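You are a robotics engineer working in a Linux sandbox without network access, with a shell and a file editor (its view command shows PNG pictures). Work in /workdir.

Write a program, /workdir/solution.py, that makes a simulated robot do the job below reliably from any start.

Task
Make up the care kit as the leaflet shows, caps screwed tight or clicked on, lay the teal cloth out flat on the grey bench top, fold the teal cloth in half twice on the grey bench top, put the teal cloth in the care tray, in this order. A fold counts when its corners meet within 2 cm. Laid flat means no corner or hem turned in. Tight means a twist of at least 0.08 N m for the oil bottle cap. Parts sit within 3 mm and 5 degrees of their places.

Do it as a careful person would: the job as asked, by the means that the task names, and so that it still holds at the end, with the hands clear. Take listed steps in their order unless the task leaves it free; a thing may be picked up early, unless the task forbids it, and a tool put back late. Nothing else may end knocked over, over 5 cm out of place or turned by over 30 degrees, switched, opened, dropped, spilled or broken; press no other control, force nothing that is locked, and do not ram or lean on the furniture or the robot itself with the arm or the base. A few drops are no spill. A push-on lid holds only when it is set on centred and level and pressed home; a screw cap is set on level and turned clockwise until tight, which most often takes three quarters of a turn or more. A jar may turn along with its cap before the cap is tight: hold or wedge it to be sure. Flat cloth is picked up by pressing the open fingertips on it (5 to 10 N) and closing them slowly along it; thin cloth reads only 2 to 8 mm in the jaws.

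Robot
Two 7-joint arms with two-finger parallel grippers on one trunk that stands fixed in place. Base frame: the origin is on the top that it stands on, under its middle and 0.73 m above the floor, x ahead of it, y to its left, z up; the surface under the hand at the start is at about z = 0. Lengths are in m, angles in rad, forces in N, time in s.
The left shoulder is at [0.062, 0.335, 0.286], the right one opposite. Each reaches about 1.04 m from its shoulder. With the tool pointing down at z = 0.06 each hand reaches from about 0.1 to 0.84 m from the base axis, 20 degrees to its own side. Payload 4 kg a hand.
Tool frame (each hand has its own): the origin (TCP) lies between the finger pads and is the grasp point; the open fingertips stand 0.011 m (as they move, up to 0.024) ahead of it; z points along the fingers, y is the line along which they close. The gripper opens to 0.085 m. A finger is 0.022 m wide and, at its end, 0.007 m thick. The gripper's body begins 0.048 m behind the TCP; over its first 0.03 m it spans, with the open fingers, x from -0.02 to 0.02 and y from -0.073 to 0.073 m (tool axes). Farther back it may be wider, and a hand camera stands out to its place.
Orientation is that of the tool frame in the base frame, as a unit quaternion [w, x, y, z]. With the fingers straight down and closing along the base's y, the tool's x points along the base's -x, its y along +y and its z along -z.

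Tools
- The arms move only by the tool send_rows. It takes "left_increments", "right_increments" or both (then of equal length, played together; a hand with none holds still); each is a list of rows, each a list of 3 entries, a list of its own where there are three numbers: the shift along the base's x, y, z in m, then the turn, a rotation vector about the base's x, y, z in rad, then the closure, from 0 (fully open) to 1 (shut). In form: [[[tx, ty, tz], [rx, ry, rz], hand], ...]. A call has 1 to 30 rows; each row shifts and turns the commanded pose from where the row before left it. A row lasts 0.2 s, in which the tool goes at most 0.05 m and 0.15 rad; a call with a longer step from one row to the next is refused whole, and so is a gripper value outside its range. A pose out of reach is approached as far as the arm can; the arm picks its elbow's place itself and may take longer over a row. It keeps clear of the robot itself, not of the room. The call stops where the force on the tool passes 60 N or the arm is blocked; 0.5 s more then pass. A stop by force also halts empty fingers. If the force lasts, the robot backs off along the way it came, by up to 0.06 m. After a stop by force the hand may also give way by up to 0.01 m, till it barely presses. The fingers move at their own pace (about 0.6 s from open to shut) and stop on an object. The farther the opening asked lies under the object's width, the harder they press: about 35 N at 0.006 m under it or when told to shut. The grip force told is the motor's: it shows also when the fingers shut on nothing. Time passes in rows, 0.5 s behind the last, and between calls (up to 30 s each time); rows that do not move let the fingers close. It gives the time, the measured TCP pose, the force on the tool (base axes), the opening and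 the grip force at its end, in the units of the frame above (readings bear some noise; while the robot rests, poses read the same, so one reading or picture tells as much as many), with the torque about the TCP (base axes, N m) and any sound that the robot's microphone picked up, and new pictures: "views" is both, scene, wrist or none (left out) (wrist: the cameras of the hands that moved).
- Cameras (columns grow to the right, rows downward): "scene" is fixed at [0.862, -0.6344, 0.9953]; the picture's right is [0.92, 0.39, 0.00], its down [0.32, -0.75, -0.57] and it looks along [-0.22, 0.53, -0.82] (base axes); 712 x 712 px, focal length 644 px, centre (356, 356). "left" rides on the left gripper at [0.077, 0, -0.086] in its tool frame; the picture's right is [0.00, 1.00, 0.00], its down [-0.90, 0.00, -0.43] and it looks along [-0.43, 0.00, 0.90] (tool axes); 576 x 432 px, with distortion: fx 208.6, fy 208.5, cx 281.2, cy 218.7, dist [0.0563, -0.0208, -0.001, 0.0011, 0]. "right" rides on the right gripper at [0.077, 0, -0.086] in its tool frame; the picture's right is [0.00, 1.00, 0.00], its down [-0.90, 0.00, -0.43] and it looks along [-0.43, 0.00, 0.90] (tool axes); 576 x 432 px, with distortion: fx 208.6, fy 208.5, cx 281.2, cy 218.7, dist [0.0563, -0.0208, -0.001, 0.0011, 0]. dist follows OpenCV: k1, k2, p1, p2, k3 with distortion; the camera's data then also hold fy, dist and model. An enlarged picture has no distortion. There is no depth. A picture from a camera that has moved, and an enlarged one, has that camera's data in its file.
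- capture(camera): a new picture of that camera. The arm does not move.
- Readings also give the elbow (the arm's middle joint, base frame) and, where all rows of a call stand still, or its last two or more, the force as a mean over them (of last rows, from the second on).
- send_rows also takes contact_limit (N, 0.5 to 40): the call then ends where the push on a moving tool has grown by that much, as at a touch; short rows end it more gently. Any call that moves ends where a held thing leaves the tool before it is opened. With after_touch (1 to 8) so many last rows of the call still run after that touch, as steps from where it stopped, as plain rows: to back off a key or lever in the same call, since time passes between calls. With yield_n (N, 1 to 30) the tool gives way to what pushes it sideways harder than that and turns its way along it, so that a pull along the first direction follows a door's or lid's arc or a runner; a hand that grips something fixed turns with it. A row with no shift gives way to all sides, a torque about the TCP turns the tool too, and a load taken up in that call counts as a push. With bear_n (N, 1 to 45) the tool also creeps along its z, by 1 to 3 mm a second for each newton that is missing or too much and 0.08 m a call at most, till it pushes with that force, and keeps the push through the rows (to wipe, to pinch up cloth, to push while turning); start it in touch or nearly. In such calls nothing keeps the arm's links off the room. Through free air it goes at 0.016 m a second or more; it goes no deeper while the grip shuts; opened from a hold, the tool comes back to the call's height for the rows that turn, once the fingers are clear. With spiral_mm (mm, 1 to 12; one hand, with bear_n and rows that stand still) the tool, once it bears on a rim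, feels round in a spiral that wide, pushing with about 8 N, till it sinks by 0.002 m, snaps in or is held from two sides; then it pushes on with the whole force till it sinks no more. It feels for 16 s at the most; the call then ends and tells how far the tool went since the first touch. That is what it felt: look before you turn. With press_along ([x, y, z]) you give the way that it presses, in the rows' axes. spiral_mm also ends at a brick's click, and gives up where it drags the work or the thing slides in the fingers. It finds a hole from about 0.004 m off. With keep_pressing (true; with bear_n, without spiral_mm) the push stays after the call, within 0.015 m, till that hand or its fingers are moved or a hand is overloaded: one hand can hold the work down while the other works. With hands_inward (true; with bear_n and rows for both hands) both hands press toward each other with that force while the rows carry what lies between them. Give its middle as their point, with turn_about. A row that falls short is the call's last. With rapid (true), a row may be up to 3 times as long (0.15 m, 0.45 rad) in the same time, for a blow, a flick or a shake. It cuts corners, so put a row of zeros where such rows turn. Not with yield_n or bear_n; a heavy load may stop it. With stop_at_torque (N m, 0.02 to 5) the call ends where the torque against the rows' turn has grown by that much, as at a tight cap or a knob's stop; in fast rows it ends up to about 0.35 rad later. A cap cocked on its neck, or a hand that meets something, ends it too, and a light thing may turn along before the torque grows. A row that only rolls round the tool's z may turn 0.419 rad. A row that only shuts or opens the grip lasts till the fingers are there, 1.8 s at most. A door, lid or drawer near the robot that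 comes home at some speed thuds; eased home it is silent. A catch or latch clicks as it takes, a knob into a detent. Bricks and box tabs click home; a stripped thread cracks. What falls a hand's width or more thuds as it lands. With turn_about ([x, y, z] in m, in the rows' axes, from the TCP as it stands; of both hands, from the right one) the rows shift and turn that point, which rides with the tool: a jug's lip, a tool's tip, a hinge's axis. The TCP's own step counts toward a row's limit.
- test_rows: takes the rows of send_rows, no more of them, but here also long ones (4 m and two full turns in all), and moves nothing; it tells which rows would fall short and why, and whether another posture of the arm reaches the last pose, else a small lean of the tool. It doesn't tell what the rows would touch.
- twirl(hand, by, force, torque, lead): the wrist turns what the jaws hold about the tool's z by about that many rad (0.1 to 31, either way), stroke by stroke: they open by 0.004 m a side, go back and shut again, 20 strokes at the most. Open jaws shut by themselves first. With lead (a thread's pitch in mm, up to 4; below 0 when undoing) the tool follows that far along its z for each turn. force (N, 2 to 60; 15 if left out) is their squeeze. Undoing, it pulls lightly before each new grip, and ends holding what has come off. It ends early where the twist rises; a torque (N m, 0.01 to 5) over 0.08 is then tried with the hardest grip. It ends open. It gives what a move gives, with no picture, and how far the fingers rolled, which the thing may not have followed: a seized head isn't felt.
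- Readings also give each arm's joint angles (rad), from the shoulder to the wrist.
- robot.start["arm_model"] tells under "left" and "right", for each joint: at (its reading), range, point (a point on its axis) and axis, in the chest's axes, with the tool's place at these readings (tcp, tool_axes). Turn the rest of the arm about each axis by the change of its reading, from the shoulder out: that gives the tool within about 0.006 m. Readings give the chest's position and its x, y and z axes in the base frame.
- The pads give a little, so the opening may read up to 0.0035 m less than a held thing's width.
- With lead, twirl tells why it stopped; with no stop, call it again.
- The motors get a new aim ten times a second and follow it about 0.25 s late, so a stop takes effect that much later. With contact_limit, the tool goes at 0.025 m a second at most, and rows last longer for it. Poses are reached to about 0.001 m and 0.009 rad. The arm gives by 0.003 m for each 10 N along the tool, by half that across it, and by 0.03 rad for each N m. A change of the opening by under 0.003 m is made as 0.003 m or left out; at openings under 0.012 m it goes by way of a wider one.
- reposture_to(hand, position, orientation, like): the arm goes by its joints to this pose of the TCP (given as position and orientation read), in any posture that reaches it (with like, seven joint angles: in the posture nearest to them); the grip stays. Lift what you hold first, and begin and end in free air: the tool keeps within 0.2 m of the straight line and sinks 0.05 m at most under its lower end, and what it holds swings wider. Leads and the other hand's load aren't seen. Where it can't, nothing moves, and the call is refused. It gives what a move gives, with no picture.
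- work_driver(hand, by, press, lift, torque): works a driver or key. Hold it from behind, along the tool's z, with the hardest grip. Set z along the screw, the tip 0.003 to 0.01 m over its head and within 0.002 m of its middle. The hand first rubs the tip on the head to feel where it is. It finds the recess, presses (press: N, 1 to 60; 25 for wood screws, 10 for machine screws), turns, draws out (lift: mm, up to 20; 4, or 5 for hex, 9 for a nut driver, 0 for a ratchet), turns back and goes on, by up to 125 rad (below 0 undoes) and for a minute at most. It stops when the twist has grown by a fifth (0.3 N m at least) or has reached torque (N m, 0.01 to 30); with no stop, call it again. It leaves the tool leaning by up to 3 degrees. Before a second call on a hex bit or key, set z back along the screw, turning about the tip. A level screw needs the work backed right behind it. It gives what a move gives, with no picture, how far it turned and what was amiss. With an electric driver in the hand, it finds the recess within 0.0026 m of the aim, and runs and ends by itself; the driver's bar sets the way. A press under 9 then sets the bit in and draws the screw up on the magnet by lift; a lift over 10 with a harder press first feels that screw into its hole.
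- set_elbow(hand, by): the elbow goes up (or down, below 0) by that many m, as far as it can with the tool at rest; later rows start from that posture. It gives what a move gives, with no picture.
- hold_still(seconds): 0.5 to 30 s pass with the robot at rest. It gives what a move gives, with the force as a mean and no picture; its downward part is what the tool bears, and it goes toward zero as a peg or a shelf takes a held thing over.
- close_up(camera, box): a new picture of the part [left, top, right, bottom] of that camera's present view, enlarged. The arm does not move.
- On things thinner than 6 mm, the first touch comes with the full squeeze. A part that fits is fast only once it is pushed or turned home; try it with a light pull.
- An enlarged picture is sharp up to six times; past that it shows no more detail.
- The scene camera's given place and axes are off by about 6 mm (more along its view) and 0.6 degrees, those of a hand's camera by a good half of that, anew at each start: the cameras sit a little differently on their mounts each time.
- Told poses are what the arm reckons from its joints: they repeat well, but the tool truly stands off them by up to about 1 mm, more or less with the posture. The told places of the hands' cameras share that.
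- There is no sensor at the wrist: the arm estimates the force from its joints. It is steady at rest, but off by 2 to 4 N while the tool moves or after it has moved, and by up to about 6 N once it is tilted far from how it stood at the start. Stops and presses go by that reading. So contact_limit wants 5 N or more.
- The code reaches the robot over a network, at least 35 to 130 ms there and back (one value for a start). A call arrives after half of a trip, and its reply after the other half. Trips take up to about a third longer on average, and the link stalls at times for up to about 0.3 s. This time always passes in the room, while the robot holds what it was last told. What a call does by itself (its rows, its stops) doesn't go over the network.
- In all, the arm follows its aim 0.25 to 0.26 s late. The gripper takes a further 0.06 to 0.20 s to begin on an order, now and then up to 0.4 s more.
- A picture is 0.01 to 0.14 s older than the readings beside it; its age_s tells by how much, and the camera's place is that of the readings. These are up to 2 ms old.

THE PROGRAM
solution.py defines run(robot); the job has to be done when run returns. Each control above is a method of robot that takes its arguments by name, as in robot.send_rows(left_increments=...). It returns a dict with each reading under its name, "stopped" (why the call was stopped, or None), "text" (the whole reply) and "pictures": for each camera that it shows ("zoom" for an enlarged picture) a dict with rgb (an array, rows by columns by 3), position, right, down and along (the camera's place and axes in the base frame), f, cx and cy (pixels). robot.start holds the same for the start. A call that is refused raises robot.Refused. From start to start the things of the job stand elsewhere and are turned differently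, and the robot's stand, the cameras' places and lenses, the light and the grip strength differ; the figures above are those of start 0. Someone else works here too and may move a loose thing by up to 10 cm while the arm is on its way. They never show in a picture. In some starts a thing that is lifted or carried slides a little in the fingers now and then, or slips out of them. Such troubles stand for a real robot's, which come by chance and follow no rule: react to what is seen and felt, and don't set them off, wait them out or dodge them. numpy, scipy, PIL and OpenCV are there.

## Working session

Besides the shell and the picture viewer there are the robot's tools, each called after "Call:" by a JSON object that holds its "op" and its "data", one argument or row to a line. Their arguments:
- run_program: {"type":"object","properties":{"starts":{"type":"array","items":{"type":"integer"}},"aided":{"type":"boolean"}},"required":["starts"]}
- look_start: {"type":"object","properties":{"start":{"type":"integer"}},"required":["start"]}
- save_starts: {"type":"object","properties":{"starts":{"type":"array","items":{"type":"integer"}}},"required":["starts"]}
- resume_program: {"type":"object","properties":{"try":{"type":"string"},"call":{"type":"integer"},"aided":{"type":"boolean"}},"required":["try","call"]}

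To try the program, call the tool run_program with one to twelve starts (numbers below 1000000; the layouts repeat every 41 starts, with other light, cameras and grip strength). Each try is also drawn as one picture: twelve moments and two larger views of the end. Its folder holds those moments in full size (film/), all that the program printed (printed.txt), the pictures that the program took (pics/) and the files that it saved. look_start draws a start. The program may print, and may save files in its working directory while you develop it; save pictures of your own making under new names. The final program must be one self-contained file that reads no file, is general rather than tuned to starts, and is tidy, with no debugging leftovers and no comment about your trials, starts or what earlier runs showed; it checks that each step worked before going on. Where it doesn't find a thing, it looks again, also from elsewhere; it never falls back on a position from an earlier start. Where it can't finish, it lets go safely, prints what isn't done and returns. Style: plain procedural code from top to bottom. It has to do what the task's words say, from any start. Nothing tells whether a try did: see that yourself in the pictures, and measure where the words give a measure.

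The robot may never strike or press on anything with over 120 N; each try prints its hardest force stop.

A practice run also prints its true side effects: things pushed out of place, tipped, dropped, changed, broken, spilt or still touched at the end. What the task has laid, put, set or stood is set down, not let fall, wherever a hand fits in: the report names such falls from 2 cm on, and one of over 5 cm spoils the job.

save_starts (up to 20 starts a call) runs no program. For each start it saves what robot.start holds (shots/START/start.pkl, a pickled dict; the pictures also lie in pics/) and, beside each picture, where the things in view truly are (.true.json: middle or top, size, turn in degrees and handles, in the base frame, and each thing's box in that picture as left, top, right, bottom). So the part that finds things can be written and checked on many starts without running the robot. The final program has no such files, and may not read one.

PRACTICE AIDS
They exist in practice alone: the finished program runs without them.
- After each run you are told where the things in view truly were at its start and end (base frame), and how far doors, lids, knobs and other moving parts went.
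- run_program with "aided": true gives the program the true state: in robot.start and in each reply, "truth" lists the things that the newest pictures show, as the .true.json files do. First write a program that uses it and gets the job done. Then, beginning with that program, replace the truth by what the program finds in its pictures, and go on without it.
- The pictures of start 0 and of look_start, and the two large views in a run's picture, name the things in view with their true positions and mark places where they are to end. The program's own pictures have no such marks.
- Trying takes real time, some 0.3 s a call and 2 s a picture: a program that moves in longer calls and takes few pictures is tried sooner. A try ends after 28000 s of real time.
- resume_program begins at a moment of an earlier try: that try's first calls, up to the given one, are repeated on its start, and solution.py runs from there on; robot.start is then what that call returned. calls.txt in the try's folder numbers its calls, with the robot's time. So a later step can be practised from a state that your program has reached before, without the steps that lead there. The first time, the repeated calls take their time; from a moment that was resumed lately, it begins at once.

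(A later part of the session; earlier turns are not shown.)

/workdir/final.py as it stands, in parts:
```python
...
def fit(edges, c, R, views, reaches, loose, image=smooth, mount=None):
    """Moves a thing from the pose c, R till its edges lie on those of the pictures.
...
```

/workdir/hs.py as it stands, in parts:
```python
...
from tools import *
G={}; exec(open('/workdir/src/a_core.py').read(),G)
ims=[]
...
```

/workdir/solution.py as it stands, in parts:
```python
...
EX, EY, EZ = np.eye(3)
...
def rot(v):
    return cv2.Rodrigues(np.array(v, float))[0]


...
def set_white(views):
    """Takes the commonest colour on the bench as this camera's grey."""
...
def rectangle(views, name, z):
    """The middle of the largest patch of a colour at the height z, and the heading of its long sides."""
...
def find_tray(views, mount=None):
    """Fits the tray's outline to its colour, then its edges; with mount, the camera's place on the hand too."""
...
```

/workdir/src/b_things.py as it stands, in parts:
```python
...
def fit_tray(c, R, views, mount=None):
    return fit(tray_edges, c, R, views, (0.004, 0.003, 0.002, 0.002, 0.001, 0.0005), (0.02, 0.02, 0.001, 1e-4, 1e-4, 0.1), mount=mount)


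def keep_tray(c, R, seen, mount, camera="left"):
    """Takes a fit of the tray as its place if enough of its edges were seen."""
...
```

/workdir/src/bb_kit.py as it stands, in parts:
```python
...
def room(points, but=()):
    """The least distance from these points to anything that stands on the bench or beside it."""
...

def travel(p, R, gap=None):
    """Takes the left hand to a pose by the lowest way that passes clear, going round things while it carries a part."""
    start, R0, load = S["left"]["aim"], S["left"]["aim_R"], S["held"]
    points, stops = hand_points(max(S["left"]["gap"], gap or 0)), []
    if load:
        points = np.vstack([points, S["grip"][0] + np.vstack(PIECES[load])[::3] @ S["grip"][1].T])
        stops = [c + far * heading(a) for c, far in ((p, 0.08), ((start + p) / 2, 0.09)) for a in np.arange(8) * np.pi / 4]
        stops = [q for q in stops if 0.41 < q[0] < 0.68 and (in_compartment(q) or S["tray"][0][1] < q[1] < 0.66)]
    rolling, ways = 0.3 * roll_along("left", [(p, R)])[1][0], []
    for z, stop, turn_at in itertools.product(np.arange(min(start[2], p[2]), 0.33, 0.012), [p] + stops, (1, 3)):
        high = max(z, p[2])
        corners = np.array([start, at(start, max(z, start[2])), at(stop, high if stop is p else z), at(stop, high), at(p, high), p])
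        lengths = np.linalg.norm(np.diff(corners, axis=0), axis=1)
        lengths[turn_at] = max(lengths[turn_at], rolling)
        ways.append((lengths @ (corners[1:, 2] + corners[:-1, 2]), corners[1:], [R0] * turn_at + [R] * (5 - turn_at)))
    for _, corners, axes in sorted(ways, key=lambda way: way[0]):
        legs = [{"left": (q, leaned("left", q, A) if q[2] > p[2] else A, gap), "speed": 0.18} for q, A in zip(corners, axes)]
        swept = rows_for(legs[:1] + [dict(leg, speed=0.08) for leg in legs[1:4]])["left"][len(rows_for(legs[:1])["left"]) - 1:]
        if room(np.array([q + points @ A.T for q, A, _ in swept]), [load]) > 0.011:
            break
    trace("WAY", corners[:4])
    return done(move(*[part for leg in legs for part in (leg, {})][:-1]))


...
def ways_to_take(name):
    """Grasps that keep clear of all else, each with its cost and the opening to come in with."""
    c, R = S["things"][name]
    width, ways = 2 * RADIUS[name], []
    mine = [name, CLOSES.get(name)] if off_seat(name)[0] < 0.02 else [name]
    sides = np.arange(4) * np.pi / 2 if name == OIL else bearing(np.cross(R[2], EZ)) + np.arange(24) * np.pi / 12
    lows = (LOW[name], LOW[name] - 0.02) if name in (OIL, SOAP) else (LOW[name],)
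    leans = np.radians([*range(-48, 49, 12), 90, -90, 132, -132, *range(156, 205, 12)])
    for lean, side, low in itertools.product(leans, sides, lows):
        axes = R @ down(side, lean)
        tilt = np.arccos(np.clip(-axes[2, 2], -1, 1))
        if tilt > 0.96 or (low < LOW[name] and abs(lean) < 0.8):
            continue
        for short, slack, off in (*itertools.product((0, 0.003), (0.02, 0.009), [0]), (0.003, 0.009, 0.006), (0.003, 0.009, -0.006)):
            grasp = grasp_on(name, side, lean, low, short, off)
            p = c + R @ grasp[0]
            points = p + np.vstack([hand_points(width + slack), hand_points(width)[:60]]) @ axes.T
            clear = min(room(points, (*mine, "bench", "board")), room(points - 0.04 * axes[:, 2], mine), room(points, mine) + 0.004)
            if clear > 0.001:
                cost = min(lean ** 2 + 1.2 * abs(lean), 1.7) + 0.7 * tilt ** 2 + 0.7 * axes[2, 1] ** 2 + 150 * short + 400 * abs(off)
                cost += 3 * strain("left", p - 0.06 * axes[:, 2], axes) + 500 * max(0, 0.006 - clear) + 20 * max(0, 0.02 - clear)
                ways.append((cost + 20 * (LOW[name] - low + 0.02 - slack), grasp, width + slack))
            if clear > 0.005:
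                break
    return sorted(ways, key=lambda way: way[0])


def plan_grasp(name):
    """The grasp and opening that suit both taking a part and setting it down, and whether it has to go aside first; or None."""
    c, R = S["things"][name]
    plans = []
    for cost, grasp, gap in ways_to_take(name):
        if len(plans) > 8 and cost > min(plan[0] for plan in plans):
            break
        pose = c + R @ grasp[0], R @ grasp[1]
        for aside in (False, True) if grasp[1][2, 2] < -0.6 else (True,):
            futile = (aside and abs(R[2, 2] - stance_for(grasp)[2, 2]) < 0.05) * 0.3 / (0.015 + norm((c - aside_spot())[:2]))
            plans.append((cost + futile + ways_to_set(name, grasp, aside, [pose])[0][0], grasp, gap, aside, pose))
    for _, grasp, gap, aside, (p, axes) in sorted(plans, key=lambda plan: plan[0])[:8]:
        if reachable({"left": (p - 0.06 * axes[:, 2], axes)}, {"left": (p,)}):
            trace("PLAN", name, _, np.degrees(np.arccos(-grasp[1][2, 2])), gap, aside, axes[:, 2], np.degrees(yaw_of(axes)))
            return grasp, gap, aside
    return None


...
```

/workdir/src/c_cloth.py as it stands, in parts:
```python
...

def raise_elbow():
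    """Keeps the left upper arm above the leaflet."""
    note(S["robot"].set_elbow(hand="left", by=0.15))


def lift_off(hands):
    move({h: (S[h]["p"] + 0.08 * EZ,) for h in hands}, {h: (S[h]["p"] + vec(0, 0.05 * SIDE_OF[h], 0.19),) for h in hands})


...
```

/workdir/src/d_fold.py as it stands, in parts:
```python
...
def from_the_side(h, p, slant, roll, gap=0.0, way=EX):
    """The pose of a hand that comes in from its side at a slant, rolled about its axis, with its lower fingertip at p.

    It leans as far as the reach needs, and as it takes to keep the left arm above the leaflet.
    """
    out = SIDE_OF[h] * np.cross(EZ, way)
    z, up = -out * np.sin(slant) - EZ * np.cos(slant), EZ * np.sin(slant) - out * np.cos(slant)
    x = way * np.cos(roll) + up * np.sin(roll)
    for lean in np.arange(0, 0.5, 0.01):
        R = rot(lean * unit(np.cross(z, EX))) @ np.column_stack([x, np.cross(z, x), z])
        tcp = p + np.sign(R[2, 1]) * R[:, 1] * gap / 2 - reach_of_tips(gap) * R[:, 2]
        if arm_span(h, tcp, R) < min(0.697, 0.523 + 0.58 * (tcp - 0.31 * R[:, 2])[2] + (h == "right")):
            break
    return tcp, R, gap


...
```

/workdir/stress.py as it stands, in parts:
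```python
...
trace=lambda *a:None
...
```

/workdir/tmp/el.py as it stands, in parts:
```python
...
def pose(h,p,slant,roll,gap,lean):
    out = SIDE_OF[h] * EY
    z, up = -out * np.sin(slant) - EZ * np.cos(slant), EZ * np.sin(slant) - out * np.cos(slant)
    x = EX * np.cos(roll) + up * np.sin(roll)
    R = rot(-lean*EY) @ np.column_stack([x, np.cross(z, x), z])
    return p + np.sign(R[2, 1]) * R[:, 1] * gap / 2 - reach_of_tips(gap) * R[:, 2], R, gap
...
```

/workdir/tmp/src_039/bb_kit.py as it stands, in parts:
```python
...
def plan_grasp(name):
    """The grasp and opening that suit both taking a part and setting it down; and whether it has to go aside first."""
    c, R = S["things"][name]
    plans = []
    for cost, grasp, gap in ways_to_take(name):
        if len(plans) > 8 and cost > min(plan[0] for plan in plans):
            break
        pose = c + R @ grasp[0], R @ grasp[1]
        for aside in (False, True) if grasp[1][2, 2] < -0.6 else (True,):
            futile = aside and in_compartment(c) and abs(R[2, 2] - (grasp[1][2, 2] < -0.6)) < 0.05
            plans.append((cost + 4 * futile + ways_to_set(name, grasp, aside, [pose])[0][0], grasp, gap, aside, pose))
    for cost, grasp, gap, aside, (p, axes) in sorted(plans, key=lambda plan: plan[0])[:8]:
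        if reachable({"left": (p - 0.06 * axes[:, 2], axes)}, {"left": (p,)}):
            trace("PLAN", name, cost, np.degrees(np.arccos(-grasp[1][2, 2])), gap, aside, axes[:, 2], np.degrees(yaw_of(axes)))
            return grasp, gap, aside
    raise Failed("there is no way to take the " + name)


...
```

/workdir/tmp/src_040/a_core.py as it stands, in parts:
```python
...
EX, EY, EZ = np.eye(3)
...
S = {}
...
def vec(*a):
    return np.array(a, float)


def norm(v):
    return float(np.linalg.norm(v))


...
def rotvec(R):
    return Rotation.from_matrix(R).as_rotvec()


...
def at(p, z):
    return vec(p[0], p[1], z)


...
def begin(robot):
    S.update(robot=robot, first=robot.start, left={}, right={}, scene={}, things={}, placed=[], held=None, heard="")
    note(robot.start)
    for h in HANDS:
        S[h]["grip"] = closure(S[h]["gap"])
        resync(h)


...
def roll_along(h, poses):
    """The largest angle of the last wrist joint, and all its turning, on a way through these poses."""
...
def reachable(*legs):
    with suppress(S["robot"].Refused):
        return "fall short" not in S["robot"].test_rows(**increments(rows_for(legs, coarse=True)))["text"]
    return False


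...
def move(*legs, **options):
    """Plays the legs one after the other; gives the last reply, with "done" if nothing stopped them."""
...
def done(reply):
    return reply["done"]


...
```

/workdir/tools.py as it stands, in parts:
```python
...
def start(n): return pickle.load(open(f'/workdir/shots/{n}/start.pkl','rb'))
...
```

View /workdir/tmp/m.png

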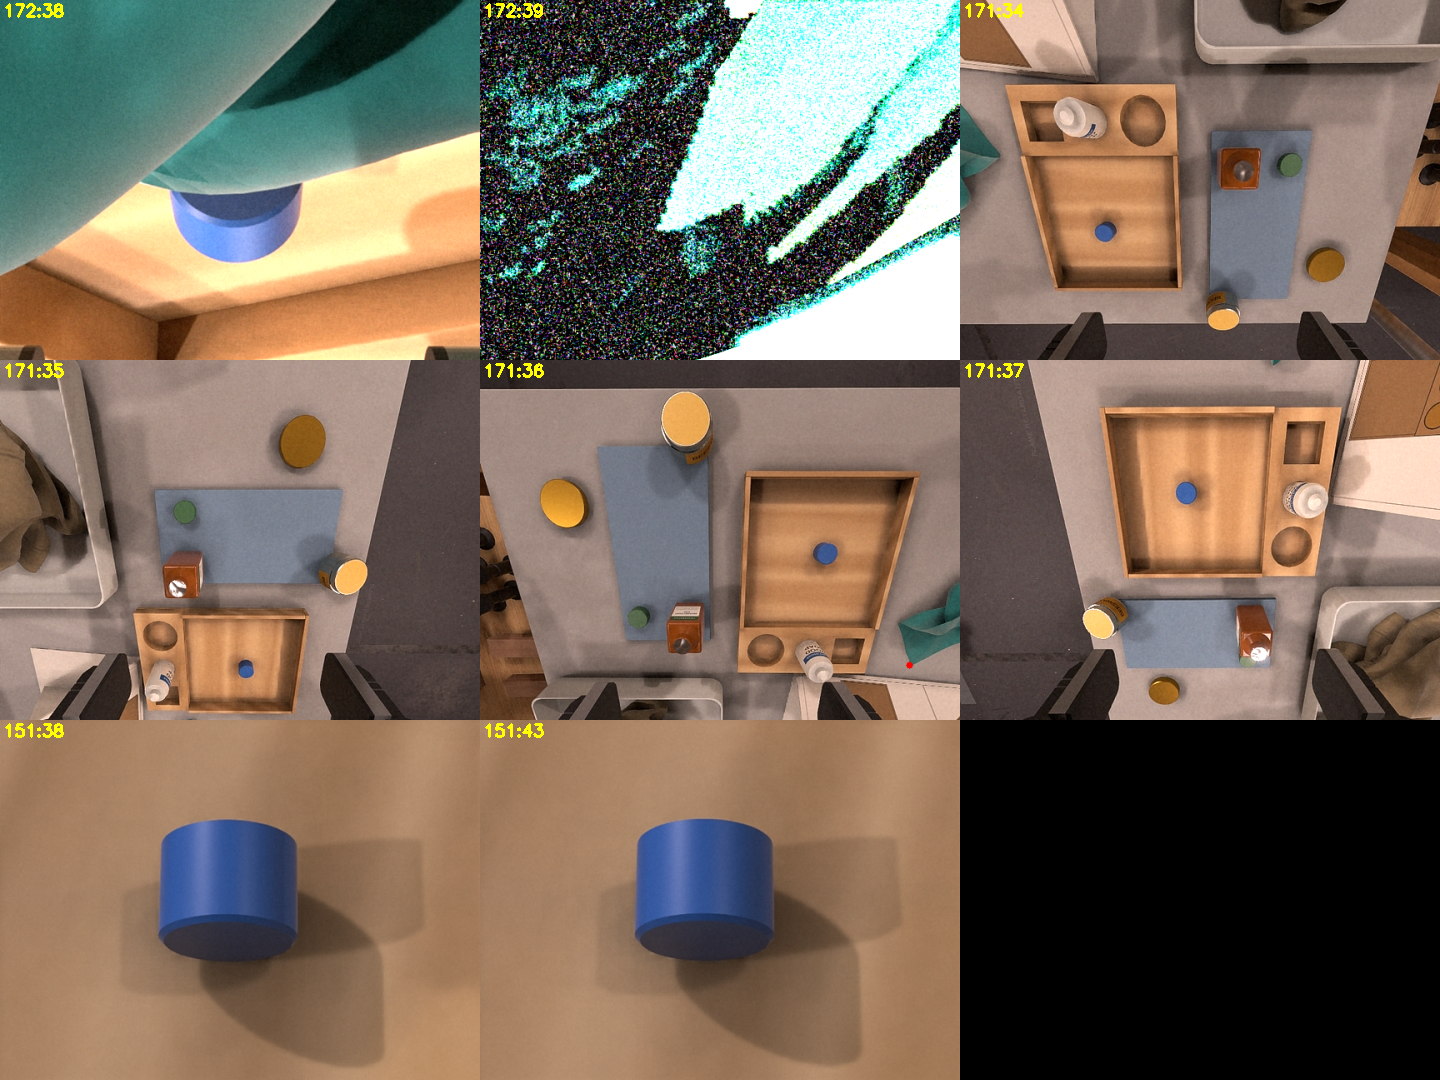

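```bash
cd /workdir && cat src/b_sight.py src/b_things.py
```

```text
# ---------------------------------------------------------------- fitting shapes to pictures

def rings(*levels, square=0.0):
    """The corners of a convex piece, from (height, radius) pairs in mm; square pushes each quarter outward."""
    a = (np.arange(48) + 0.5) * np.pi / 24
    x, y = np.cos(a), np.sin(a)
    return np.vstack([np.column_stack([r * x + square * np.sign(x), r * y + square * np.sign(y), z + 0 * a])
                      for z, r in levels]) / 1000


def along_loop(points, way, step):
    """Points at even steps round a closed loop, measured along its image "way"; gives their segments too."""
    gone = np.r_[0, np.cumsum(np.linalg.norm(np.roll(way, -1, 0) - way, axis=1))]
    place = np.interp(np.arange(step / 2, gone[-1], step), gone, np.arange(len(gone)))
    k = place.astype(int) % len(points)
    return points[k] + (place % 1)[:, None] * (np.roll(points, -1, 0) - points)[k], k


def hull_in(v, points):
    """The outline of a convex piece in a picture: its corners' numbers, their pixels and the outward normals."""
    uv = project(v, points)
    order = cv2.convexHull(uv.astype(np.float32), returnPoints=False)[:, 0]
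    sides = np.roll(uv[order], -1, 0) - uv[order]
    return order, uv[order], sides[:, ::-1] * (1, -1) / (np.linalg.norm(sides, axis=1)[:, None] + 1e-9)


def covered(pixels, hull, margin):
    _, uv, normals = hull
    return (pixels @ normals.T - (uv * normals).sum(1)).max(1) < margin


def silhouette(pieces, c, R, v):
    """Points of a thing's outline in its own frame, with the outward normals in the picture."""
    hulls = [hull_in(v, c + piece @ R.T) for piece in pieces]
    step = max(2.0, 0.0015 * v["f"] / norm(c - v["p"]))
    points, normals = [], []
    for piece, hull in zip(pieces, hulls):
        P, k = along_loop(piece[hull[0]], hull[1], step)
        keep = np.ones(len(P), bool)
        for other in hulls:
            if other is not hull and np.ptp(piece[:, 2]) > 0:
                keep &= ~covered(project(v, c + P @ R.T), other, 0.2)
        points.append(P[keep])
        normals.append(hull[2][k][keep])
    return np.vstack(points), np.vstack(normals)


def sample(image, uv):
    return cv2.remap(image, uv.astype(np.float32), None, cv2.INTER_LINEAR, borderMode=cv2.BORDER_REPLICATE)


def in_picture(v, uv, margin=3):
    return ((uv > margin) & (uv < vec(*v["rgb"].shape[1::-1]) - margin - 1)).all(-1)


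def smooth(v):
    if "smooth" not in v:
        v["smooth"] = cv2.GaussianBlur(v["rgb"].astype(np.float32), (0, 0), 0.7)
    return v["smooth"]


def nearest_edges(image, uv, normals, reach):
    """Looks across each pixel for a strong edge nearby; gives the way to it and how clear it is, from 0 to 1."""
    step = max(0.5, reach / 16)
    offsets = np.arange(-int(reach / step) - 3, int(reach / step) + 4) * step
    line = sample(image, uv[:, None] + offsets[:, None] * normals[:, None])
    if line.ndim == 2:
        change = np.maximum(line[:, :-4] - line[:, 4:], 0)
    else:
        jump = line[:, :-4] - line[:, 4:]
        change = np.linalg.norm(jump - 0.5 * jump.mean(2, keepdims=True), axis=2)
    before, here, after = change[:, :-2], change[:, 1:-1], change[:, 2:]
    merit = np.sqrt(here) * ((here >= before) & (here >= after)) * (1 - 0.6 * (offsets[3:-3] / reach) ** 2)
    k = (np.arange(len(uv)), merit.argmax(1))
    shift = 0.5 * (before - after)[k] / np.minimum((before - 2 * here + after)[k], -1e-6)
    return offsets[3:-3][k[1]] + step * np.clip(shift, -1, 1), np.clip((here[k] - 3) / 12, 0, 1) * (merit[k] > 0)


def fit(edges, c, R, views, reaches, loose, image=smooth, mount=None):
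    """Moves a thing from the pose c, R till its edges lie on those of the pictures.

    reaches: how far to look in each round. loose: how far the pose may stray, along and about its own axes.
    With mount, the camera's place on the hand is fitted too. Gives the pose, the share of the edges seen, the mount.
    """
    spans = np.r_[loose, [] if mount is None else [0.004] * 3 + [0.007] * 3]
    x = np.r_[np.zeros(6), [] if mount is None else mount] / spans

    def state(x):
        x = x * spans
        return c + R @ x[:3], R @ rot(x[3:6]), views if mount is None else [mounted(v, x[6:]) for v in views]

    def gaps(x):
        c1, R1, posed = state(x)
        return np.concatenate([((project(posed[k], c1 + P @ R1.T) - goal) * normals).sum(1)
                               for k, P, normals, goal, _, _ in matches])

    for reach in reaches:
        c1, R1, posed = state(x)
        matches = []
        for k, v in enumerate(posed):
            P, normals = edges(c1, R1, v)
            uv = project(v, c1 + P @ R1.T)
            keep = in_picture(v, uv) & ((c1 + P @ R1.T - v["p"]) @ v["R"][:, 2] > 0.03)
            if keep.sum() > 5:
                pixels = max(2.0, reach * v["f"] / ((c1 - v["p"]) @ v["R"][:, 2]))
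                way, clear = nearest_edges(image(views[k]), uv[keep], normals[keep], pixels)
                matches.append((k, P[keep], normals[keep], uv[keep] + way[:, None] * normals[keep], clear, pixels / 4 + 0 * way))
        if not matches:
            return c, R, 0.0, mount
        clear, scale = (np.concatenate([m[i] for m in matches]) for i in (4, 5))
        r = gaps(x)
        J = np.column_stack([(gaps(x + 1e-3 * e) - r) / 1e-3 for e in np.eye(len(x))])
        change = 0 * x
        for _ in range(5):
            w = 0.2 * clear / scale ** 2 / (1 + ((r + J @ change) / scale) ** 2)
            change = -np.linalg.solve(J.T * w @ J + np.eye(len(x)), J.T @ (w * r) + x)
        x = x + change
    seen = float(np.mean(clear * (abs(gaps(x)) < 1.5 * scale)))
    return state(x)[:2] + (seen, None if mount is None else (x * spans)[6:])


# ---------------------------------------------------------------- the things and where they are

OIL, SOAP, TIN, OIL_CAP, SOAP_CAP, LID = NAMES = (
    "oil bottle", "soap bottle", "tin", "oil bottle cap", "soap bottle cap", "tin lid")
PIECES = {
    OIL: [rings((0, 0.1), (1.2, 2.8), (4, 4), (81, 4), (83.7, 2.8), (84.9, 0.1), square=16.9),
          rings((84.9, 17.7), (93.2, 10.7)), rings((93.2, 10.7), (105.2, 10.7))],
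    SOAP: [rings((0, 17), (1, 18), (72.4, 18), (79.3, 16.1)), rings((79.3, 8), (88.4, 8), (92.4, 4.1))],
    TIN: [rings((0, 26.4), (0.7, 27.1), (26.3, 27.1), (27, 26.4)), rings((40.2, 24))],
    OIL_CAP: [rings((0, 14.35), (16.1, 14.35), (16.7, 13.8))],
    SOAP_CAP: [rings((0, 13), (18.1, 13), (18.8, 12.3))],
    LID: [rings((0, 27.2), (12.8, 27.2), (13.4, 26.7))]}
HEIGHT = {name: pieces[-1][:, 2].max() for name, pieces in PIECES.items()}
RADIUS = {name: pieces[0][:, 0].max() for name, pieces in PIECES.items()}
POCKET = {OIL: vec(-0.06416, 0.09705, 0.006), SOAP: vec(-0.00506, 0.09705, 0.006), TIN: vec(0.05798, 0.09705, 0.006)}
CLOSES = {OIL_CAP: OIL, SOAP_CAP: SOAP, LID: TIN}
LABEL = {OIL: (0.04, 0.55, -1, 0.25), SOAP: (0.063, 1.3, -1, -0.22), TIN: (0.018, 1.17, 1, 0.6)}
SUNK = {OIL_CAP: 0.013, SOAP_CAP: 0.013, LID: 0.0105}
RIM = 0.0244
GOODS = vec(0.55, 0.42, 0)


def tray_lines():
    """Points on the tray's upper edges: place, direction, the way that the face under it looks, that face's height."""
    lines = []
    straight = [((-97, -135), (97, -135), 30, 30), ((91, -129.4), (-91, -129.4), 30, 24),
                ((97, 135), (-97, 135), 24.4, 24), ((-91, 59.2), (91, 59.2), 24.4, 18),
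                ((98.9, -133), (98.9, 56), 30, 30), ((93.3, 56), (93.3, -127), 30, 24),
                ((-98.9, 56), (-98.9, -133), 30, 30), ((-93.3, -127), (-93.3, 56), 30, 24),
                ((98.9, 63), (98.9, 133), 24.4, 24), ((-98.9, 133), (-98.9, 63), 24.4, 24)]
    for name, radius, count in ((OIL, 30.68, 4), (SOAP, 18.7, 40), (TIN, 27.7, 60)):
        corners = [1000 * POCKET[name] + radius * heading(-(k + 0.5) * 2 * np.pi / count) for k in range(count + 1)]
        straight += [(a, b, 24.4, 18) for a, b in zip(corners, corners[1:])]
    for a, b, z, depth in straight:
        a, b = at(a, z) / 1000, at(b, z) / 1000
        n = round(norm(b - a) / 0.003)
        lines += [np.r_[a + (b - a) * (k + 0.5) / n, unit(b - a), np.cross(unit(b - a), EZ), depth / 1000] for k in range(n)]
    return np.array(lines)


def block(xs, ys, zs):
    return np.array([(x, y, z) for x in xs for y in ys for z in zs]) / 1000


TRAY_LINES = tray_lines()
TRAY_PIECES = [block((-99, 99), (-135, 59), (0, 30)), block((-99, 99), (59, 135), (0, 24.4))]


def unhidden(points, v, things):
    """Which points lie clear of these things' outlines in the picture."""
    keep, uv = np.ones(len(points), bool), project(v, points)
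    for name, (c, R) in things.items():
        if (c - v["p"]) @ v["R"][:, 2] > 0.02:
            keep &= ~covered(uv, hull_in(v, c + np.vstack(PIECES[name]) @ R.T), 3)
    return keep


def tray_edges(c, R, v):
    P = c + TRAY_LINES[:, :3] @ R.T
    uv = project(v, P)
    way = project(v, P + 0.001 * TRAY_LINES[:, 3:6] @ R.T) - uv
    normals = way[:, ::-1] * (1, -1) / (np.linalg.norm(way, axis=1)[:, None] + 1e-9)
    face_shows = ((v["p"] - P) * (TRAY_LINES[:, 6:9] @ R.T)).sum(1) > 0
    face_width = abs(((project(v, P - TRAY_LINES[:, 9:] * EZ) - uv) * normals).sum(1))
    keep = (~face_shows | (face_width > 5)) & unhidden(P, v, S["things"])
    return TRAY_LINES[keep, :3], normals[keep]


def edges_of(name, above=-1.0):
    """A part's outline, less what lies under the height above or behind a nearer part.

    Of the tin it is that of the wax, and of the lid, once it is up by the wax, that of its top.
    """
    def edges(c, R, v):
        pieces = [rings((13.2, 26.9))] if name == LID and c[2] > 0.028 else PIECES[name][name == TIN:]
        P, normals = silhouette(pieces, c, R, v)
        world = c + P @ R.T
        far = norm(middle_of(name, c, R) - v["p"])
        nearer = {n: pose for n, pose in S["things"].items() if n != name and norm(middle_of(n, *pose) - v["p"]) < far}
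        keep = (world[:, 2] > above) & unhidden(world, v, nearer)
        return P[keep], normals[keep]
    return edges


def middle_of(name, c, R):
    return c + R[:, 2] * HEIGHT[name] / 2


def set_white(views):
    """Takes the commonest colour on the bench as this camera's grey."""
    plans = [plan_view(v, vec(0.55, v["p"][1], 0), 0.17, pitch=0.004, image=smooth(v) + 2) for v in views]
    colours = np.vstack([flat[seen] for flat, seen in plans])
    warmth = np.log(colours[:, 0] / colours[:, 2])
    counts, bounds = np.histogram(warmth, 200, (-1, 1))
    common = bounds[np.argmax(ndimage.gaussian_filter1d(counts * 1.0, 1.5))] + 0.005
    S[views[0]["camera"]]["white"] = np.median(colours[abs(warmth - common) < 0.04], 0)


def tinted(v, name):
    """Where the picture shows the colour of a thing."""
    if "tints" not in v:
        r, light, b = np.moveaxis(np.log((smooth(v) + 2) / S[v["camera"]]["white"]), -1, 0)
        red, blue = r - light, b - light
        around = cv2.medianBlur(np.ascontiguousarray(v["rgb"][..., 1]), int(0.1 * min(v["f"], 1200)) * 2 + 1)
        amber = red > np.minimum(0.11 - 0.55 * np.minimum(blue, 0), 0.44)
        yellow = (blue < -0.1 - 1.7 * red) & (blue < -0.35) & (red > 0.03) & (red < 0.32)
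        gold = yellow & (blue < -0.9 + 0.5 * np.maximum(light - 0.4, 0))
        v["tints"] = {
            OIL: amber, TIN: yellow & ~gold & (light > 0), LID: yellow,
            SOAP: (abs(red) < 0.06) & (abs(blue + 0.02) < 0.07) & (smooth(v)[..., 1] > 1.17 * around) & (light > 0.12),
            OIL_CAP: (red < -0.17) & (blue < -0.13) & (blue < 0.35 * red), SOAP_CAP: (blue > 0.3) & (red < -0.15),
            "tray": (red > 0.1) & (blue < -0.15) & ~amber & ~yellow,
            "board": (red < -0.09) & (red > -0.27) & (blue > 0.08) & (blue < 0.26),
            "cloth": (red < -0.24) & (abs(blue) < 0.26) & (blue > 0.35 * red) & (blue < -0.4 * red) & (light > -2.3)}
    return v["tints"][name].astype(np.float32)


def rectangle(views, name, z):
    """The middle of the largest patch of a colour at the height z, and the heading of its long sides."""
    plans = [plan_view(v, vec(0.55, 0.35, 0), 0.42, z, 0.002, tinted(v, name)) for v in views]
    share = sum(flat for flat, _ in plans) / np.maximum(sum(seen * 1.0 for _, seen in plans), 1)
    mask = cv2.morphologyEx((share > 0.55).astype(np.uint8), cv2.MORPH_OPEN, np.ones((3, 3), np.uint8))
    mask[:100], mask[310:] = 0, 0
    mask = cv2.morphologyEx(mask, cv2.MORPH_CLOSE, np.ones((9, 9), np.uint8))
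    contours, _ = cv2.findContours(mask, cv2.RETR_EXTERNAL, cv2.CHAIN_APPROX_NONE)
    if not contours:
        return None
    middle, (a, b), angle = cv2.minAreaRect(np.ascontiguousarray(max(contours, key=cv2.contourArea)[..., ::-1]))
    return vec(0.131, -0.069, 0) + 0.002 * at(middle, 0), np.radians(angle + 90 * (b > a))


def fit_tray(c, R, views, mount=None):
    return fit(tray_edges, c, R, views, (0.004, 0.003, 0.002, 0.002, 0.001, 0.0005), (0.02, 0.02, 0.001, 1e-4, 1e-4, 0.1), mount=mount)


def keep_tray(c, R, seen, mount, camera="left"):
    """Takes a fit of the tray as its place if enough of its edges were seen."""
    trace("TRAY", c, bearing(R[:, 0]), seen, mount)
    if seen > 0.5:
        S["tray"] = c, rot(EZ * bearing(R[:, 0]))
        S["things"].update({name: seat_of(name) for name in S["placed"]})
        if mount is not None:
            S[camera]["mount"] = mount
    return seen > 0.5


def find_tray(views, mount=None):
    """Fits the tray's outline to its colour, then its edges; with mount, the camera's place on the hand too."""
    rough = rectangle(views, "tray", 0.025)
    if rough is None:
        return False
    tries = []
    for k in range(4):
        c, R, _, moved = fit(lambda c, R, v: silhouette(TRAY_PIECES, c, R, v), rough[0], rot(EZ * (rough[1] + k * np.pi / 2)), views,
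                             (0.02, 0.012, 0.006, 0.004), (0.02, 0.02, 0.001, 1e-4, 1e-4, 0.1), lambda v: 30 * tinted(v, "tray"), mount)
        tries.append(fit_tray(at(c, 0), R, views, moved))
    return keep_tray(*max(tries, key=lambda t: t[2]))


def seat_of(name):
    """The pose of a part in its place."""
    c, R = S["tray"]
    base = CLOSES.get(name, name)
    return c + R @ POCKET[base] + EZ * (HEIGHT[base] - SUNK[name] if name in CLOSES else 0), R


def likely_places(views, name, count):
    """The places where the views agree best on a patch of the part's colour."""
    middle = min(0.38, np.mean([v["p"][1] for v in views]))
    points = np.stack(np.meshgrid(np.arange(0.345, 0.765, 0.005), np.arange(-0.38, 0.38, 0.005) + middle,
                                  np.arange(0.01, 0.125, 0.008), indexing="ij"), -1).reshape(-1, 3)
    votes, voters = np.zeros(len(points)), np.zeros(len(points))
    for v in views:
        mask = tinted(v, name)
        for other, (c, R) in S["things"].items():
            if other != name:
                cv2.fillConvexPoly(mask, hull_in(v, c + np.vstack(PIECES[other]) @ R.T)[1].round().astype(np.int32), 0)
        size = 0.5 * RADIUS[name] * v["f"] / (v["p"][2] - 0.03)
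        uv = project(v, points)
        inside = in_picture(v, uv) & ((points - v["p"]) @ v["R"][:, 2] > 0.05)
        column, row = uv[inside].round().astype(int).T
        votes[inside] += np.sqrt(np.maximum(cv2.GaussianBlur(mask, (0, 0), size), 0))[row, column]
        voters += inside
    votes, places = votes / np.maximum(voters, len(views) - 0.5), []
    while len(places) < count and votes.max() > 0.3:
        places.append(points[votes.argmax()])
        votes[np.linalg.norm((points - places[-1]) * (1, 1, 0.4), axis=1) < 0.035] = 0
    return places


def yellowness(v):
    return 60 * (smooth(v) / S[v["camera"]]["white"]) @ vec(1, 0, -1).astype(np.float32)


def colour_fit(name, c, R, views):
    """How much more of the part's colour lies just inside its outline than just outside."""
    gains = []
    for v in views:
        P, normals = edges_of(name)(c, R, v)
        uv = project(v, c + P @ R.T)
        keep = in_picture(v, uv)
        if keep.sum() > 5:
            across = np.array([-0.002, 0.002])[:, None] * v["f"] / norm(c - v["p"])
            gains.append(sample(tinted(v, name), uv[keep, None] + across * normals[keep, None]) @ (1, -1))
    return float(np.concatenate(gains).mean()) if gains else 0.0


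def fit_part(name, c, R, views, reaches, loose=(0.01, 0.01, 0.01, 0.3, 0.3, 0.4), above=-1.0):
    """Gives the fitted pose and its merit: over 1 for a clear fit, under 0.6 for a false one."""
    loose = [*loose[:5], loose[5] if name == OIL else 1e-4]
    c, R, seen, _ = fit(edges_of(name, above), c, R, views, reaches, loose, yellowness if name == TIN else smooth)
    return c, R, seen + 0.5 * colour_fit(name, c, R, views)


def in_compartment(p):
    q = (p - S["tray"][0]) @ S["tray"][1]
    return abs(q[0]) < 0.093 and -0.129 < q[1] < 0.059


def settled(name, c, R, views):
    """A part that stands all but upright on the bench, the board or the tray's floor stands just so."""
    in_tray = (abs((c - S["tray"][0]) @ S["tray"][1]) < (0.099, 0.135, 1)).all()
    floor = S["tray"][0][2] + (0.006 if in_tray else 0.008 * (c[2] > 0.004))
    if R[2, 2] < np.cos(0.125 if name == TIN else 0.085) or abs(c[2] - floor) > 0.002 + 0.001 * in_tray:
        return c, R
    c = at(middle_of(name, c, R), floor)
    return fit_part(name, c, frame(EZ, R[:, 1]), views, (0.002, 0.001, 0.001), (0.01, 0.01, 1e-4, 1e-3, 1e-3, 0.4))[:2]


def colours_on(name, points, normals, v):
    """The logarithms of the colours at points of a part's surface, and how squarely each is seen."""
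    facing = ((v["p"] - points) * normals).sum(1) / np.linalg.norm(v["p"] - points, axis=1)
    uv = project(v, points)
    others = {n: pose for n, pose in S["things"].items() if n != name and norm(middle_of(n, *pose) - v["p"]) < norm(points[0] - v["p"])}
    colours = np.log((sample(smooth(v), uv[None])[0] + 2) / S[v["camera"]]["white"])
    return colours, np.maximum(facing - 0.05, 0) * in_picture(v, uv) * unhidden(points, v, others)


def right_way_round(name, c, R, views):
    """Turns a part's own frame so that a label faces along its -y and a cap's dark, open end along its -z."""
    turns = np.arange(120) * np.pi / 60
    around = np.array([heading(a) for a in turns])
    if name in CLOSES:
        evidence = 0.0
        for v in views:
            for end in (1, -1):
                face = middle_of(name, c, R) + end * R[:, 2] * HEIGHT[name] / 2
                ring, weight = colours_on(name, face + 0.85 * RADIUS[name] * around @ R.T, end * R[:, 2], v)
                core, _ = colours_on(name, face + 0.3 * RADIUS[name] * around @ R.T, end * R[:, 2], v)
                evidence += end * weight.mean() * (np.median(ring.max(1)) - np.median(core.max(1)) - 0.2)
        trace("MOUTH", name, evidence)
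        return (c + R[:, 2] * HEIGHT[name], R * (1, -1, -1)) if evidence > 0.02 else (c, R)
    height, half, sign, warmth = LABEL[name]
    normals = around.round() * (abs(around) > 0.71) if name == OIL else around
    surface = RADIUS[name] * around / (abs(around).max(1)[:, None] if name == OIL else 1) + height * EZ
    votes = np.zeros(len(turns))
    for v in views:
        rounds = [colours_on(name, c + (surface + z * EZ) @ R.T, normals @ R.T, v) for z in np.arange(-3, 4) * 0.002]
        votes += rounds[3][1] * np.clip(np.max([sign * (colours @ (1, 0, -1) - warmth) for colours, _ in rounds], 0) / 0.12, -1, 1)
    choices = turns[::30] if name == OIL else turns
    apart = abs(wrap(turns - choices[:, None]))
    label = choices[np.argmax(((apart < half) | (name == OIL) & (apart > np.pi - half)) @ votes)]
    return c, R @ rot(EZ * (label + np.pi / 2))


def search_for(name, views):
    """Tries the part standing, leaning and lying at the places of its colour; gives the best fit."""
    tilts = (0.8, np.pi / 2) if name in (OIL, SOAP) else (np.pi / 2,)
    stances = [rot(EZ * yaw) for yaw in (0, 0.5, 1)] + [rot(EZ * a) @ rot(EY * tilt) for tilt in tilts for a in np.arange(12) * np.pi / 6]
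    shows = HEIGHT[name] * {OIL: 0.5, SOAP: 0.6, TIN: 1.0}.get(name, 0.7)
    best = (None, None, 0.0)
    for place in likely_places(views, name, 3):
        tries = []
        for R in stances:
            c = place - shows * R[:, 2]
            c = c - EZ * ((c + PIECES[name][0] @ R.T)[:, 2].min() - 0.004) * (place[2] < shows + 0.04)
            if name != SOAP:
                c, R, _, _ = fit(edges_of(name), c, R, views, (0.016, 0.01, 0.006),
                                 [0.015] * 3 + [0.05, 0.05, 0.4 if name == OIL else 1e-4], lambda v: 30 * tinted(v, name))
            tries.append(fit_part(name, c, R, views, (0.012, 0.008, 0.005, 0.003) if name == SOAP else (0.003,)))
        for c, R, _ in sorted(tries, key=lambda t: -t[2])[:4]:
            for shift in (0, -0.012, 0.012, -0.024, 0.024) if name in (OIL, SOAP) else (0,):
                found = fit_part(name, c + shift * R[:, 2], R, views, (0.006, 0.004, 0.003, 0.002, 0.001))
                best = max(best, found, key=lambda t: t[2])
        if best[2] > 0.95:
            break
    return best


def find_part(name, views):
    """Looks for a part where it was last, and else all over the pictures."""
    best = (None, None, 0.0)
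    if name in S["things"]:
        c, R = S["things"].pop(name)
        best = fit_part(name, c, R, views, (0.004, 0.003, 0.002, 0.001), above=(RIM + 0.002) * (name in S["placed"]))
    if best[2] < 0.95:
        best = max(best, search_for(name, views), key=lambda t: t[2])
    if best[2] > 0.6:
        c, R = best[:2]
        if name not in S["placed"]:
            c, R = right_way_round(name, *fit_part(name, c, R, views, (0.002, 0.001, 0.001))[:2], views)
        S["things"][name] = settled(name, c, R, views) if name == TIN or name not in S["placed"] else (c, R)
    trace("found", name, best[2])
```

```bash
cd /workdir && python3 - <<'E'
p='src/b_things.py'; s=open(p).read()
old='''    return keep_tray(*max(tries, key=lambda t: t[2]))
'''
new='''    for shift in (EX, -EX, EY, -EY):
        c, R, seen, moved = max(tries, key=lambda t: t[2])
        if seen < 0.75:
            tries.append(fit_tray(at(c, 0) + 0.012 * shift, R, views, moved))
    return keep_tray(*max(tries, key=lambda t: t[2]))
'''
assert old in s; s=s.replace(old,new)
old='''    tries = []
    for k in range(4):
        c, R, _, moved = fit(lambda'''
new='''    tries = [fit_tray(*S["tray"], views, mount)] if "tray" in S else []
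    for k in range(4):
        c, R, _, moved = fit(lambda'''
assert old in s; s=s.replace(old,new)
open(p,'w').write(s)

p='src/a_core.py'; s=open(p).read()
s=s.replace('placed=[], held=None, heard="")','placed=[], tried=[], held=None, heard="")'); open(p,'w').write(s)

p='src/c_cloth.py'; s=open(p).read()
i=s.index('def raise_elbow():'); j=s.index('def lift_off(')
fn=s[i:j]; s=s[:i]+s[j:]; open(p,'w').write(s)

p='src/bb_kit.py'; s=open(p).read()
s=s.replace('def travel(p, R, gap=None):', fn.replace('left upper arm','left arm')+'def travel(p, R, gap=None):')
old='''    rolling, ways = 0.3 * roll_along("left", [(p, R)])[1][0], []
    for z, stop, turn_at in itertools.product(np.arange(min(start[2], p[2]), 0.33, 0.012), [p] + stops, (1, 3)):
        high = max(z, p[2])
'''
new='''    rolling, tilted, ways = 0.3 * roll_along("left", [(p, R)])[1][0], R[2, 2] > -0.85, []
    for z, stop, turn_at in itertools.product(np.arange(min(start[2], p[2]), 0.33, 0.012), [p] + stops, (1, 3)):
        high = max(z, p[2], 0.18 * tilted)
'''
assert old in s; s=s.replace(old,new)
old='''    return done(move(*[part for leg in legs for part in (leg, {})][:-1]))
'''
new='''    legs = [part for leg in legs for part in (leg, {})][:-1]
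    if tilted and done(move(*legs[:-1])):
        raise_elbow()
        return done(move(legs[-1]))
    return not tilted and done(move(*legs))
'''
assert old in s; s=s.replace(old,new)
old='''            clear = min(room(points, (*mine, "bench", "board")), room(points - 0.04 * axes[:, 2], mine), room(points, mine) + 0.004)
'''
new='''            clear = min(room(points, (*mine, "bench", "board")), room(points, mine) + 0.004)
            if clear > 0.001:
                clear = min(clear, room(points - vec(0.025, 0.04, 0.055, 0.08)[:, None, None] * axes[:, 2], mine))
'''
assert old in s; s=s.replace(old,new)
old='''        for aside in (False, True) if grasp[1][2, 2] < -0.6 else (True,):
'''
new='''        cost += 4 * sum(norm(p - pose[0]) < 0.012 and norm(rotvec(axes @ pose[1].T)) < 0.5 for p, axes in S["tried"])
        for aside in (False, True) if grasp[1][2, 2] < -0.6 else (True,):
'''
assert old in s; s=s.replace(old,new)
old='''    for _, grasp, gap, aside, (p, axes) in sorted(plans, key=lambda plan: plan[0])[:8]:
        if reachable({"left": (p - 0.06 * axes[:, 2], axes)}, {"left": (p,)}):
            trace("PLAN", name, _, '''
new='''    for cost, grasp, gap, aside, (p, axes) in sorted(plans, key=lambda plan: plan[0])[:8]:
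        if cost < 24.5 and reachable({"left": (p - 0.06 * axes[:, 2], axes)}, {"left": (p,)}):
            S["tried"].append((p, axes))
            trace("PLAN", name, cost, '''
assert old in s; s=s.replace(old,new)
s=s.replace('''    """The grasp and opening that suit both taking a part and setting it down, and whether it has to go aside first; or None."""
''','''    """The grasp and opening that suit both taking a part and setting it down, and whether it has to go aside first; or None.

    A grasp that was tried on the same spot before counts as a worse one.
    """
''')
open(p,'w').write(s)
E
./build.sh; cat stress.py | head -60; cat tinchk.py | head -30
```

```text
2288 solution.py
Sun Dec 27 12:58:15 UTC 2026
import sys,os,time,numpy as np
from mock import *
os.chdir('/workdir/tmp/mock')
exec(open('/workdir/solution.py').read())
trace=lambda *a:None
begin(Mock(28,[])); S['left']['q'][6]=0; go('left',vec(.53,.42,.31),down(-np.pi))
S['tray']=vec(.5503,.3175,0),rot(EZ*1.534); S['board']=vec(.56,.537,.008),rot(EZ*1.5)
S['board']=vec(.56,.537,0),rot(EZ*1.5)
rng=np.random.default_rng(int(sys.argv[1])); bad=0
def case(name,mid,R):
    S['placed']=[TIN,OIL,SOAP]; S['things']={b:seat_of(b) for b in S['placed']}
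    S['things'][name]=(mid-R[:,2]*HEIGHT[name]/2,R); t=time.time()
    try:
        g,gap,aside=plan_grasp(name) or draw(name); r='lean %.0f aside %s stance %.0f tilt %.0f'%(np.degrees(np.arccos(-g[1][2,2])),aside,stance_for(g)[2,2],np.degrees(np.arccos(-(R@g[1])[2,2])))
    except Failed as e: r='NO WAY'
    print(name,np.round(mid,3),np.round(R[:,2],2),r,'%.1fs'%(time.time()-t),flush=True)
if sys.argv[1]=='0':
  for x in (.377,.3794,.382,.39,.40):
    case(OIL_CAP,vec(x,.528,.0084),rot(EX*np.pi))
    case(OIL_CAP,vec(x,.528,.0084),np.eye(3))
  case(OIL_CAP,vec(.585,.317,.0144),rot(EX*np.pi)); case(LID,vec(.585,.317,.0127),rot(EX*np.pi)); case(LID,vec(.394,.528,.0067),rot(EX*np.pi)); case(LID,vec(.394,.528,.0067),np.eye(3))
for _ in range(45):
    name=[OIL_CAP,SOAP_CAP,LID][rng.integers(3)]; k=rng.integers(3 if name!=LID else 2)
    R=rot(EZ*rng.uniform(0,6.28))@rot(EX*(0,np.pi,np.pi/2)[k]); h=RADIUS[name] if k==2 else HEIGHT[name]/2
    S['things']={b:seat_of(b) for b in (TIN,OIL,SOAP)}
    while True:
        mid=vec(rng.uniform(.36,.68),rng.uniform(.15,.7),0); mid[2]=h+(.006 if in_compartment(mid) else 0)
        c=mid-R[:,2]*HEIGHT[name]/2; pts=c+np.vstack(PIECES[name])@R.T+.002*EZ
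        if -0.002<room(pts,['bench'])<0.0021 and room(pts+0.004*EZ,['bench'])<0.003: break
    case(name,mid,R)
import sys,re,pickle,glob,os,numpy as np
from PIL import Image
os.makedirs('/workdir/tmp/mock',exist_ok=True); os.chdir('/workdir/tmp/mock')
exec(open('/workdir/solution.py').read())
def load(d,k):
    v=pickle.load(open(d+'/v%03d.pkl'%k,'rb')); v['rgb']=np.array(Image.open(d+'/v%03d.png'%k).convert('RGB')); return v
trace=lambda *a:None
for d in sorted(glob.glob('/workdir/runs/%s_start*'%sys.argv[1])):
    L=open(d+'/log.txt').read().split('\n'); snaps=[]; out=[]; n=0
    for l in L:
        if l.startswith('  snap'): snaps.append(int(l.split()[1]))
        if re.match(r'found tin \d',l):
            vs=[load(d,k) for k in snaps[-4:]]; t=vs[-1]['truth']['beeswax tin']
            if abs(t['centre'][2]-.026)>.001 or t['centre'][0]>.53: continue
            n+=1
            if n not in (1,3,5,9,12): continue
            S.update(left={},things={},placed=[],held=None); set_white(vs)
            if not find_tray(vs): continue
            S['placed']=[TIN]+[b for b in (OIL,SOAP) if norm(vec(*vs[-1]['truth'][TN[b]]['centre'])-middle_of(b,*seat_of(b)))<.006]
            S['things']={b:seat_of(b) for b in S['placed']}
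            find_part(TIN,vs); out.append((np.round(np.array(off_seat(TIN))*(1000,1000,57),1).tolist(),bool(is_home(TIN))))
    print(d[-12:],out,flush=True)
```

```bash
cd /workdir && cat > traychk.py <<'E'
import sys,re,pickle,glob,os,numpy as np
from PIL import Image
os.chdir('/workdir/tmp/mock')
exec(open('/workdir/solution.py').read())
def load(d,k):
    v=pickle.load(open(d+'/v%03d.pkl'%k,'rb')); v['rgb']=np.array(Image.open(d+'/v%03d.png'%k).convert('RGB')); return v
trace=lambda *a:print(*a) if a[0]=='TRAY' else None
d='/workdir/runs/041_start171'
for ks in ((34,35,36,37),(38,39,40,41),(42,43,44,45),(50,51,52,53)):
    for known in (0,1):
        S.clear(); S.update(left={},things={},placed=[],held=None); set_white([load(d,k) for k in range(1,5)])
        if known: S['tray']=vec(.521,.293,0),rot(EZ*1.57)
        vs=[load(d,k) for k in ks]; print(ks,known,rectangle(vs,'tray',.025),end=' '); find_tray(vs)
E
python3 traychk.py & (timeout 100 python3 stress.py 0 2>&1 | head -40); wait
```

```text
(34, 35, 36, 37) 0 (array([0.49488922, 0.26392761, 0.        ]), np.float64(3.1324185962666884)) TRAY [ 0.48744946  0.2549158  -0.0010039 ] 3.133692128894554 0.22569459676742554 None
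(34, 35, 36, 37) 1 (array([0.49488922, 0.26392761, 0.        ]), np.float64(3.1324185962666884)) TRAY [ 0.52213897  0.29083959 -0.00076318] 1.5624462082569262 0.9497016668319702 None
(38, 39, 40, 41) 0 (array([0.495, 0.266, 0.   ]), np.float64(3.141592653589793)) TRAY [ 0.51657974  0.29092943 -0.00072331] 1.5631421682281104 0.562144935131073 None
(38, 39, 40, 41) 1 (array([0.495, 0.266, 0.   ]), np.float64(3.141592653589793)) TRAY [ 0.52200661  0.29101555 -0.00055675] 1.5620498995226886 0.9172996878623962 None
(42, 43, 44, 45) 0 (array([0.495, 0.271, 0.   ]), np.float64(3.141592653589793)) TRAY [ 0.5224898   0.29072684 -0.00084935] 1.5629590345001363 0.9478855729103088 None
(42, 43, 44, 45) 1 (array([0.495, 0.271, 0.   ]), np.float64(3.141592653589793)) TRAY [ 0.52248939  0.29072703 -0.00084976] 1.562961549872287 0.9478850960731506 None
(50, 51, 52, 53) 0 (array([0.495, 0.264, 0.   ]), np.float64(3.141592653589793)) TRAY [ 0.48701423  0.25648342 -0.00133134] 0.00514624293067685 0.19295969605445862 None
(50, 51, 52, 53) 1 (array([0.495, 0.264, 0.   ]), np.float64(3.141592653589793)) TRAY [ 5.22169065e-01  2.91090900e-01 -4.08026500e-04] 1.5624856437438013 0.8168904781341553 None
oil bottle cap [0.377 0.528 0.008] [ 0. -0. -1.] lean 168 aside True stance -1 tilt 12 1.3s
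oil bottle cap [0.377 0.528 0.008] [0. 0. 1.] lean 24 aside False stance 1 tilt 24 1.8s
oil bottle cap [0.379 0.528 0.008] [ 0. -0. -1.] lean 132 aside True stance -0 tilt 48 1.3s
oil bottle cap [0.379 0.528 0.008] [0. 0. 1.] lean 12 aside False stance 1 tilt 12 1.9s
oil bottle cap [0.382 0.528 0.008] [ 0. -0. -1.] lean 132 aside True stance -0 tilt 48 1.4s
oil bottle cap [0.382 0.528 0.008] [0. 0. 1.] lean 48 aside False stance 1 tilt 48 2.6s
oil bottle cap [0.39  0.528 0.008] [ 0. -0. -1.] lean 132 aside True stance -0 tilt 48 1.9s
oil bottle cap [0.39  0.528 0.008] [0. 0. 1.] lean 24 aside False stance 1 tilt 24 2.8s
oil bottle cap [0.4   0.528 0.008] [ 0. -0. -1.] lean 132 aside True stance -0 tilt 48 2.3s
oil bottle cap [0.4   0.528 0.008] [0. 0. 1.] lean 12 aside False stance 1 tilt 12 1.6s
oil bottle cap [0.585 0.317 0.014] [ 0. -0. -1.] lean 132 aside True stance -0 tilt 48 5.1s
Traceback (most recent call last):
  File "/workdir/stress.py", line 21, in <module>
    case(OIL_CAP,vec(.585,.317,.0144),rot(EX*np.pi)); case(LID,vec(.585,.317,.0127),rot(EX*np.pi)); case(LID,vec(.394,.528,.0067),rot(EX*np.pi)); case(LID,vec(.394,.528,.0067),np.eye(3))
                                                      ~~~~^^^^^^^^^^^^^^^^^^^^^^^^^^^^^^^^^^^^^^^^
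  File "/workdir/stress.py", line 14, in case
    g,gap,aside=plan_grasp(name) or draw(name); r='lean %.0f aside %s stance %.0f tilt %.0f'%(np.degrees(np.arccos(-g[1][2,2])),aside,stance_for(g)[2,2],np.degrees(np.arccos(-(R@g[1])[2,2])))
                                    ^^^^
NameError: name 'draw' is not defined. Did you mean: 'drawn'?
```

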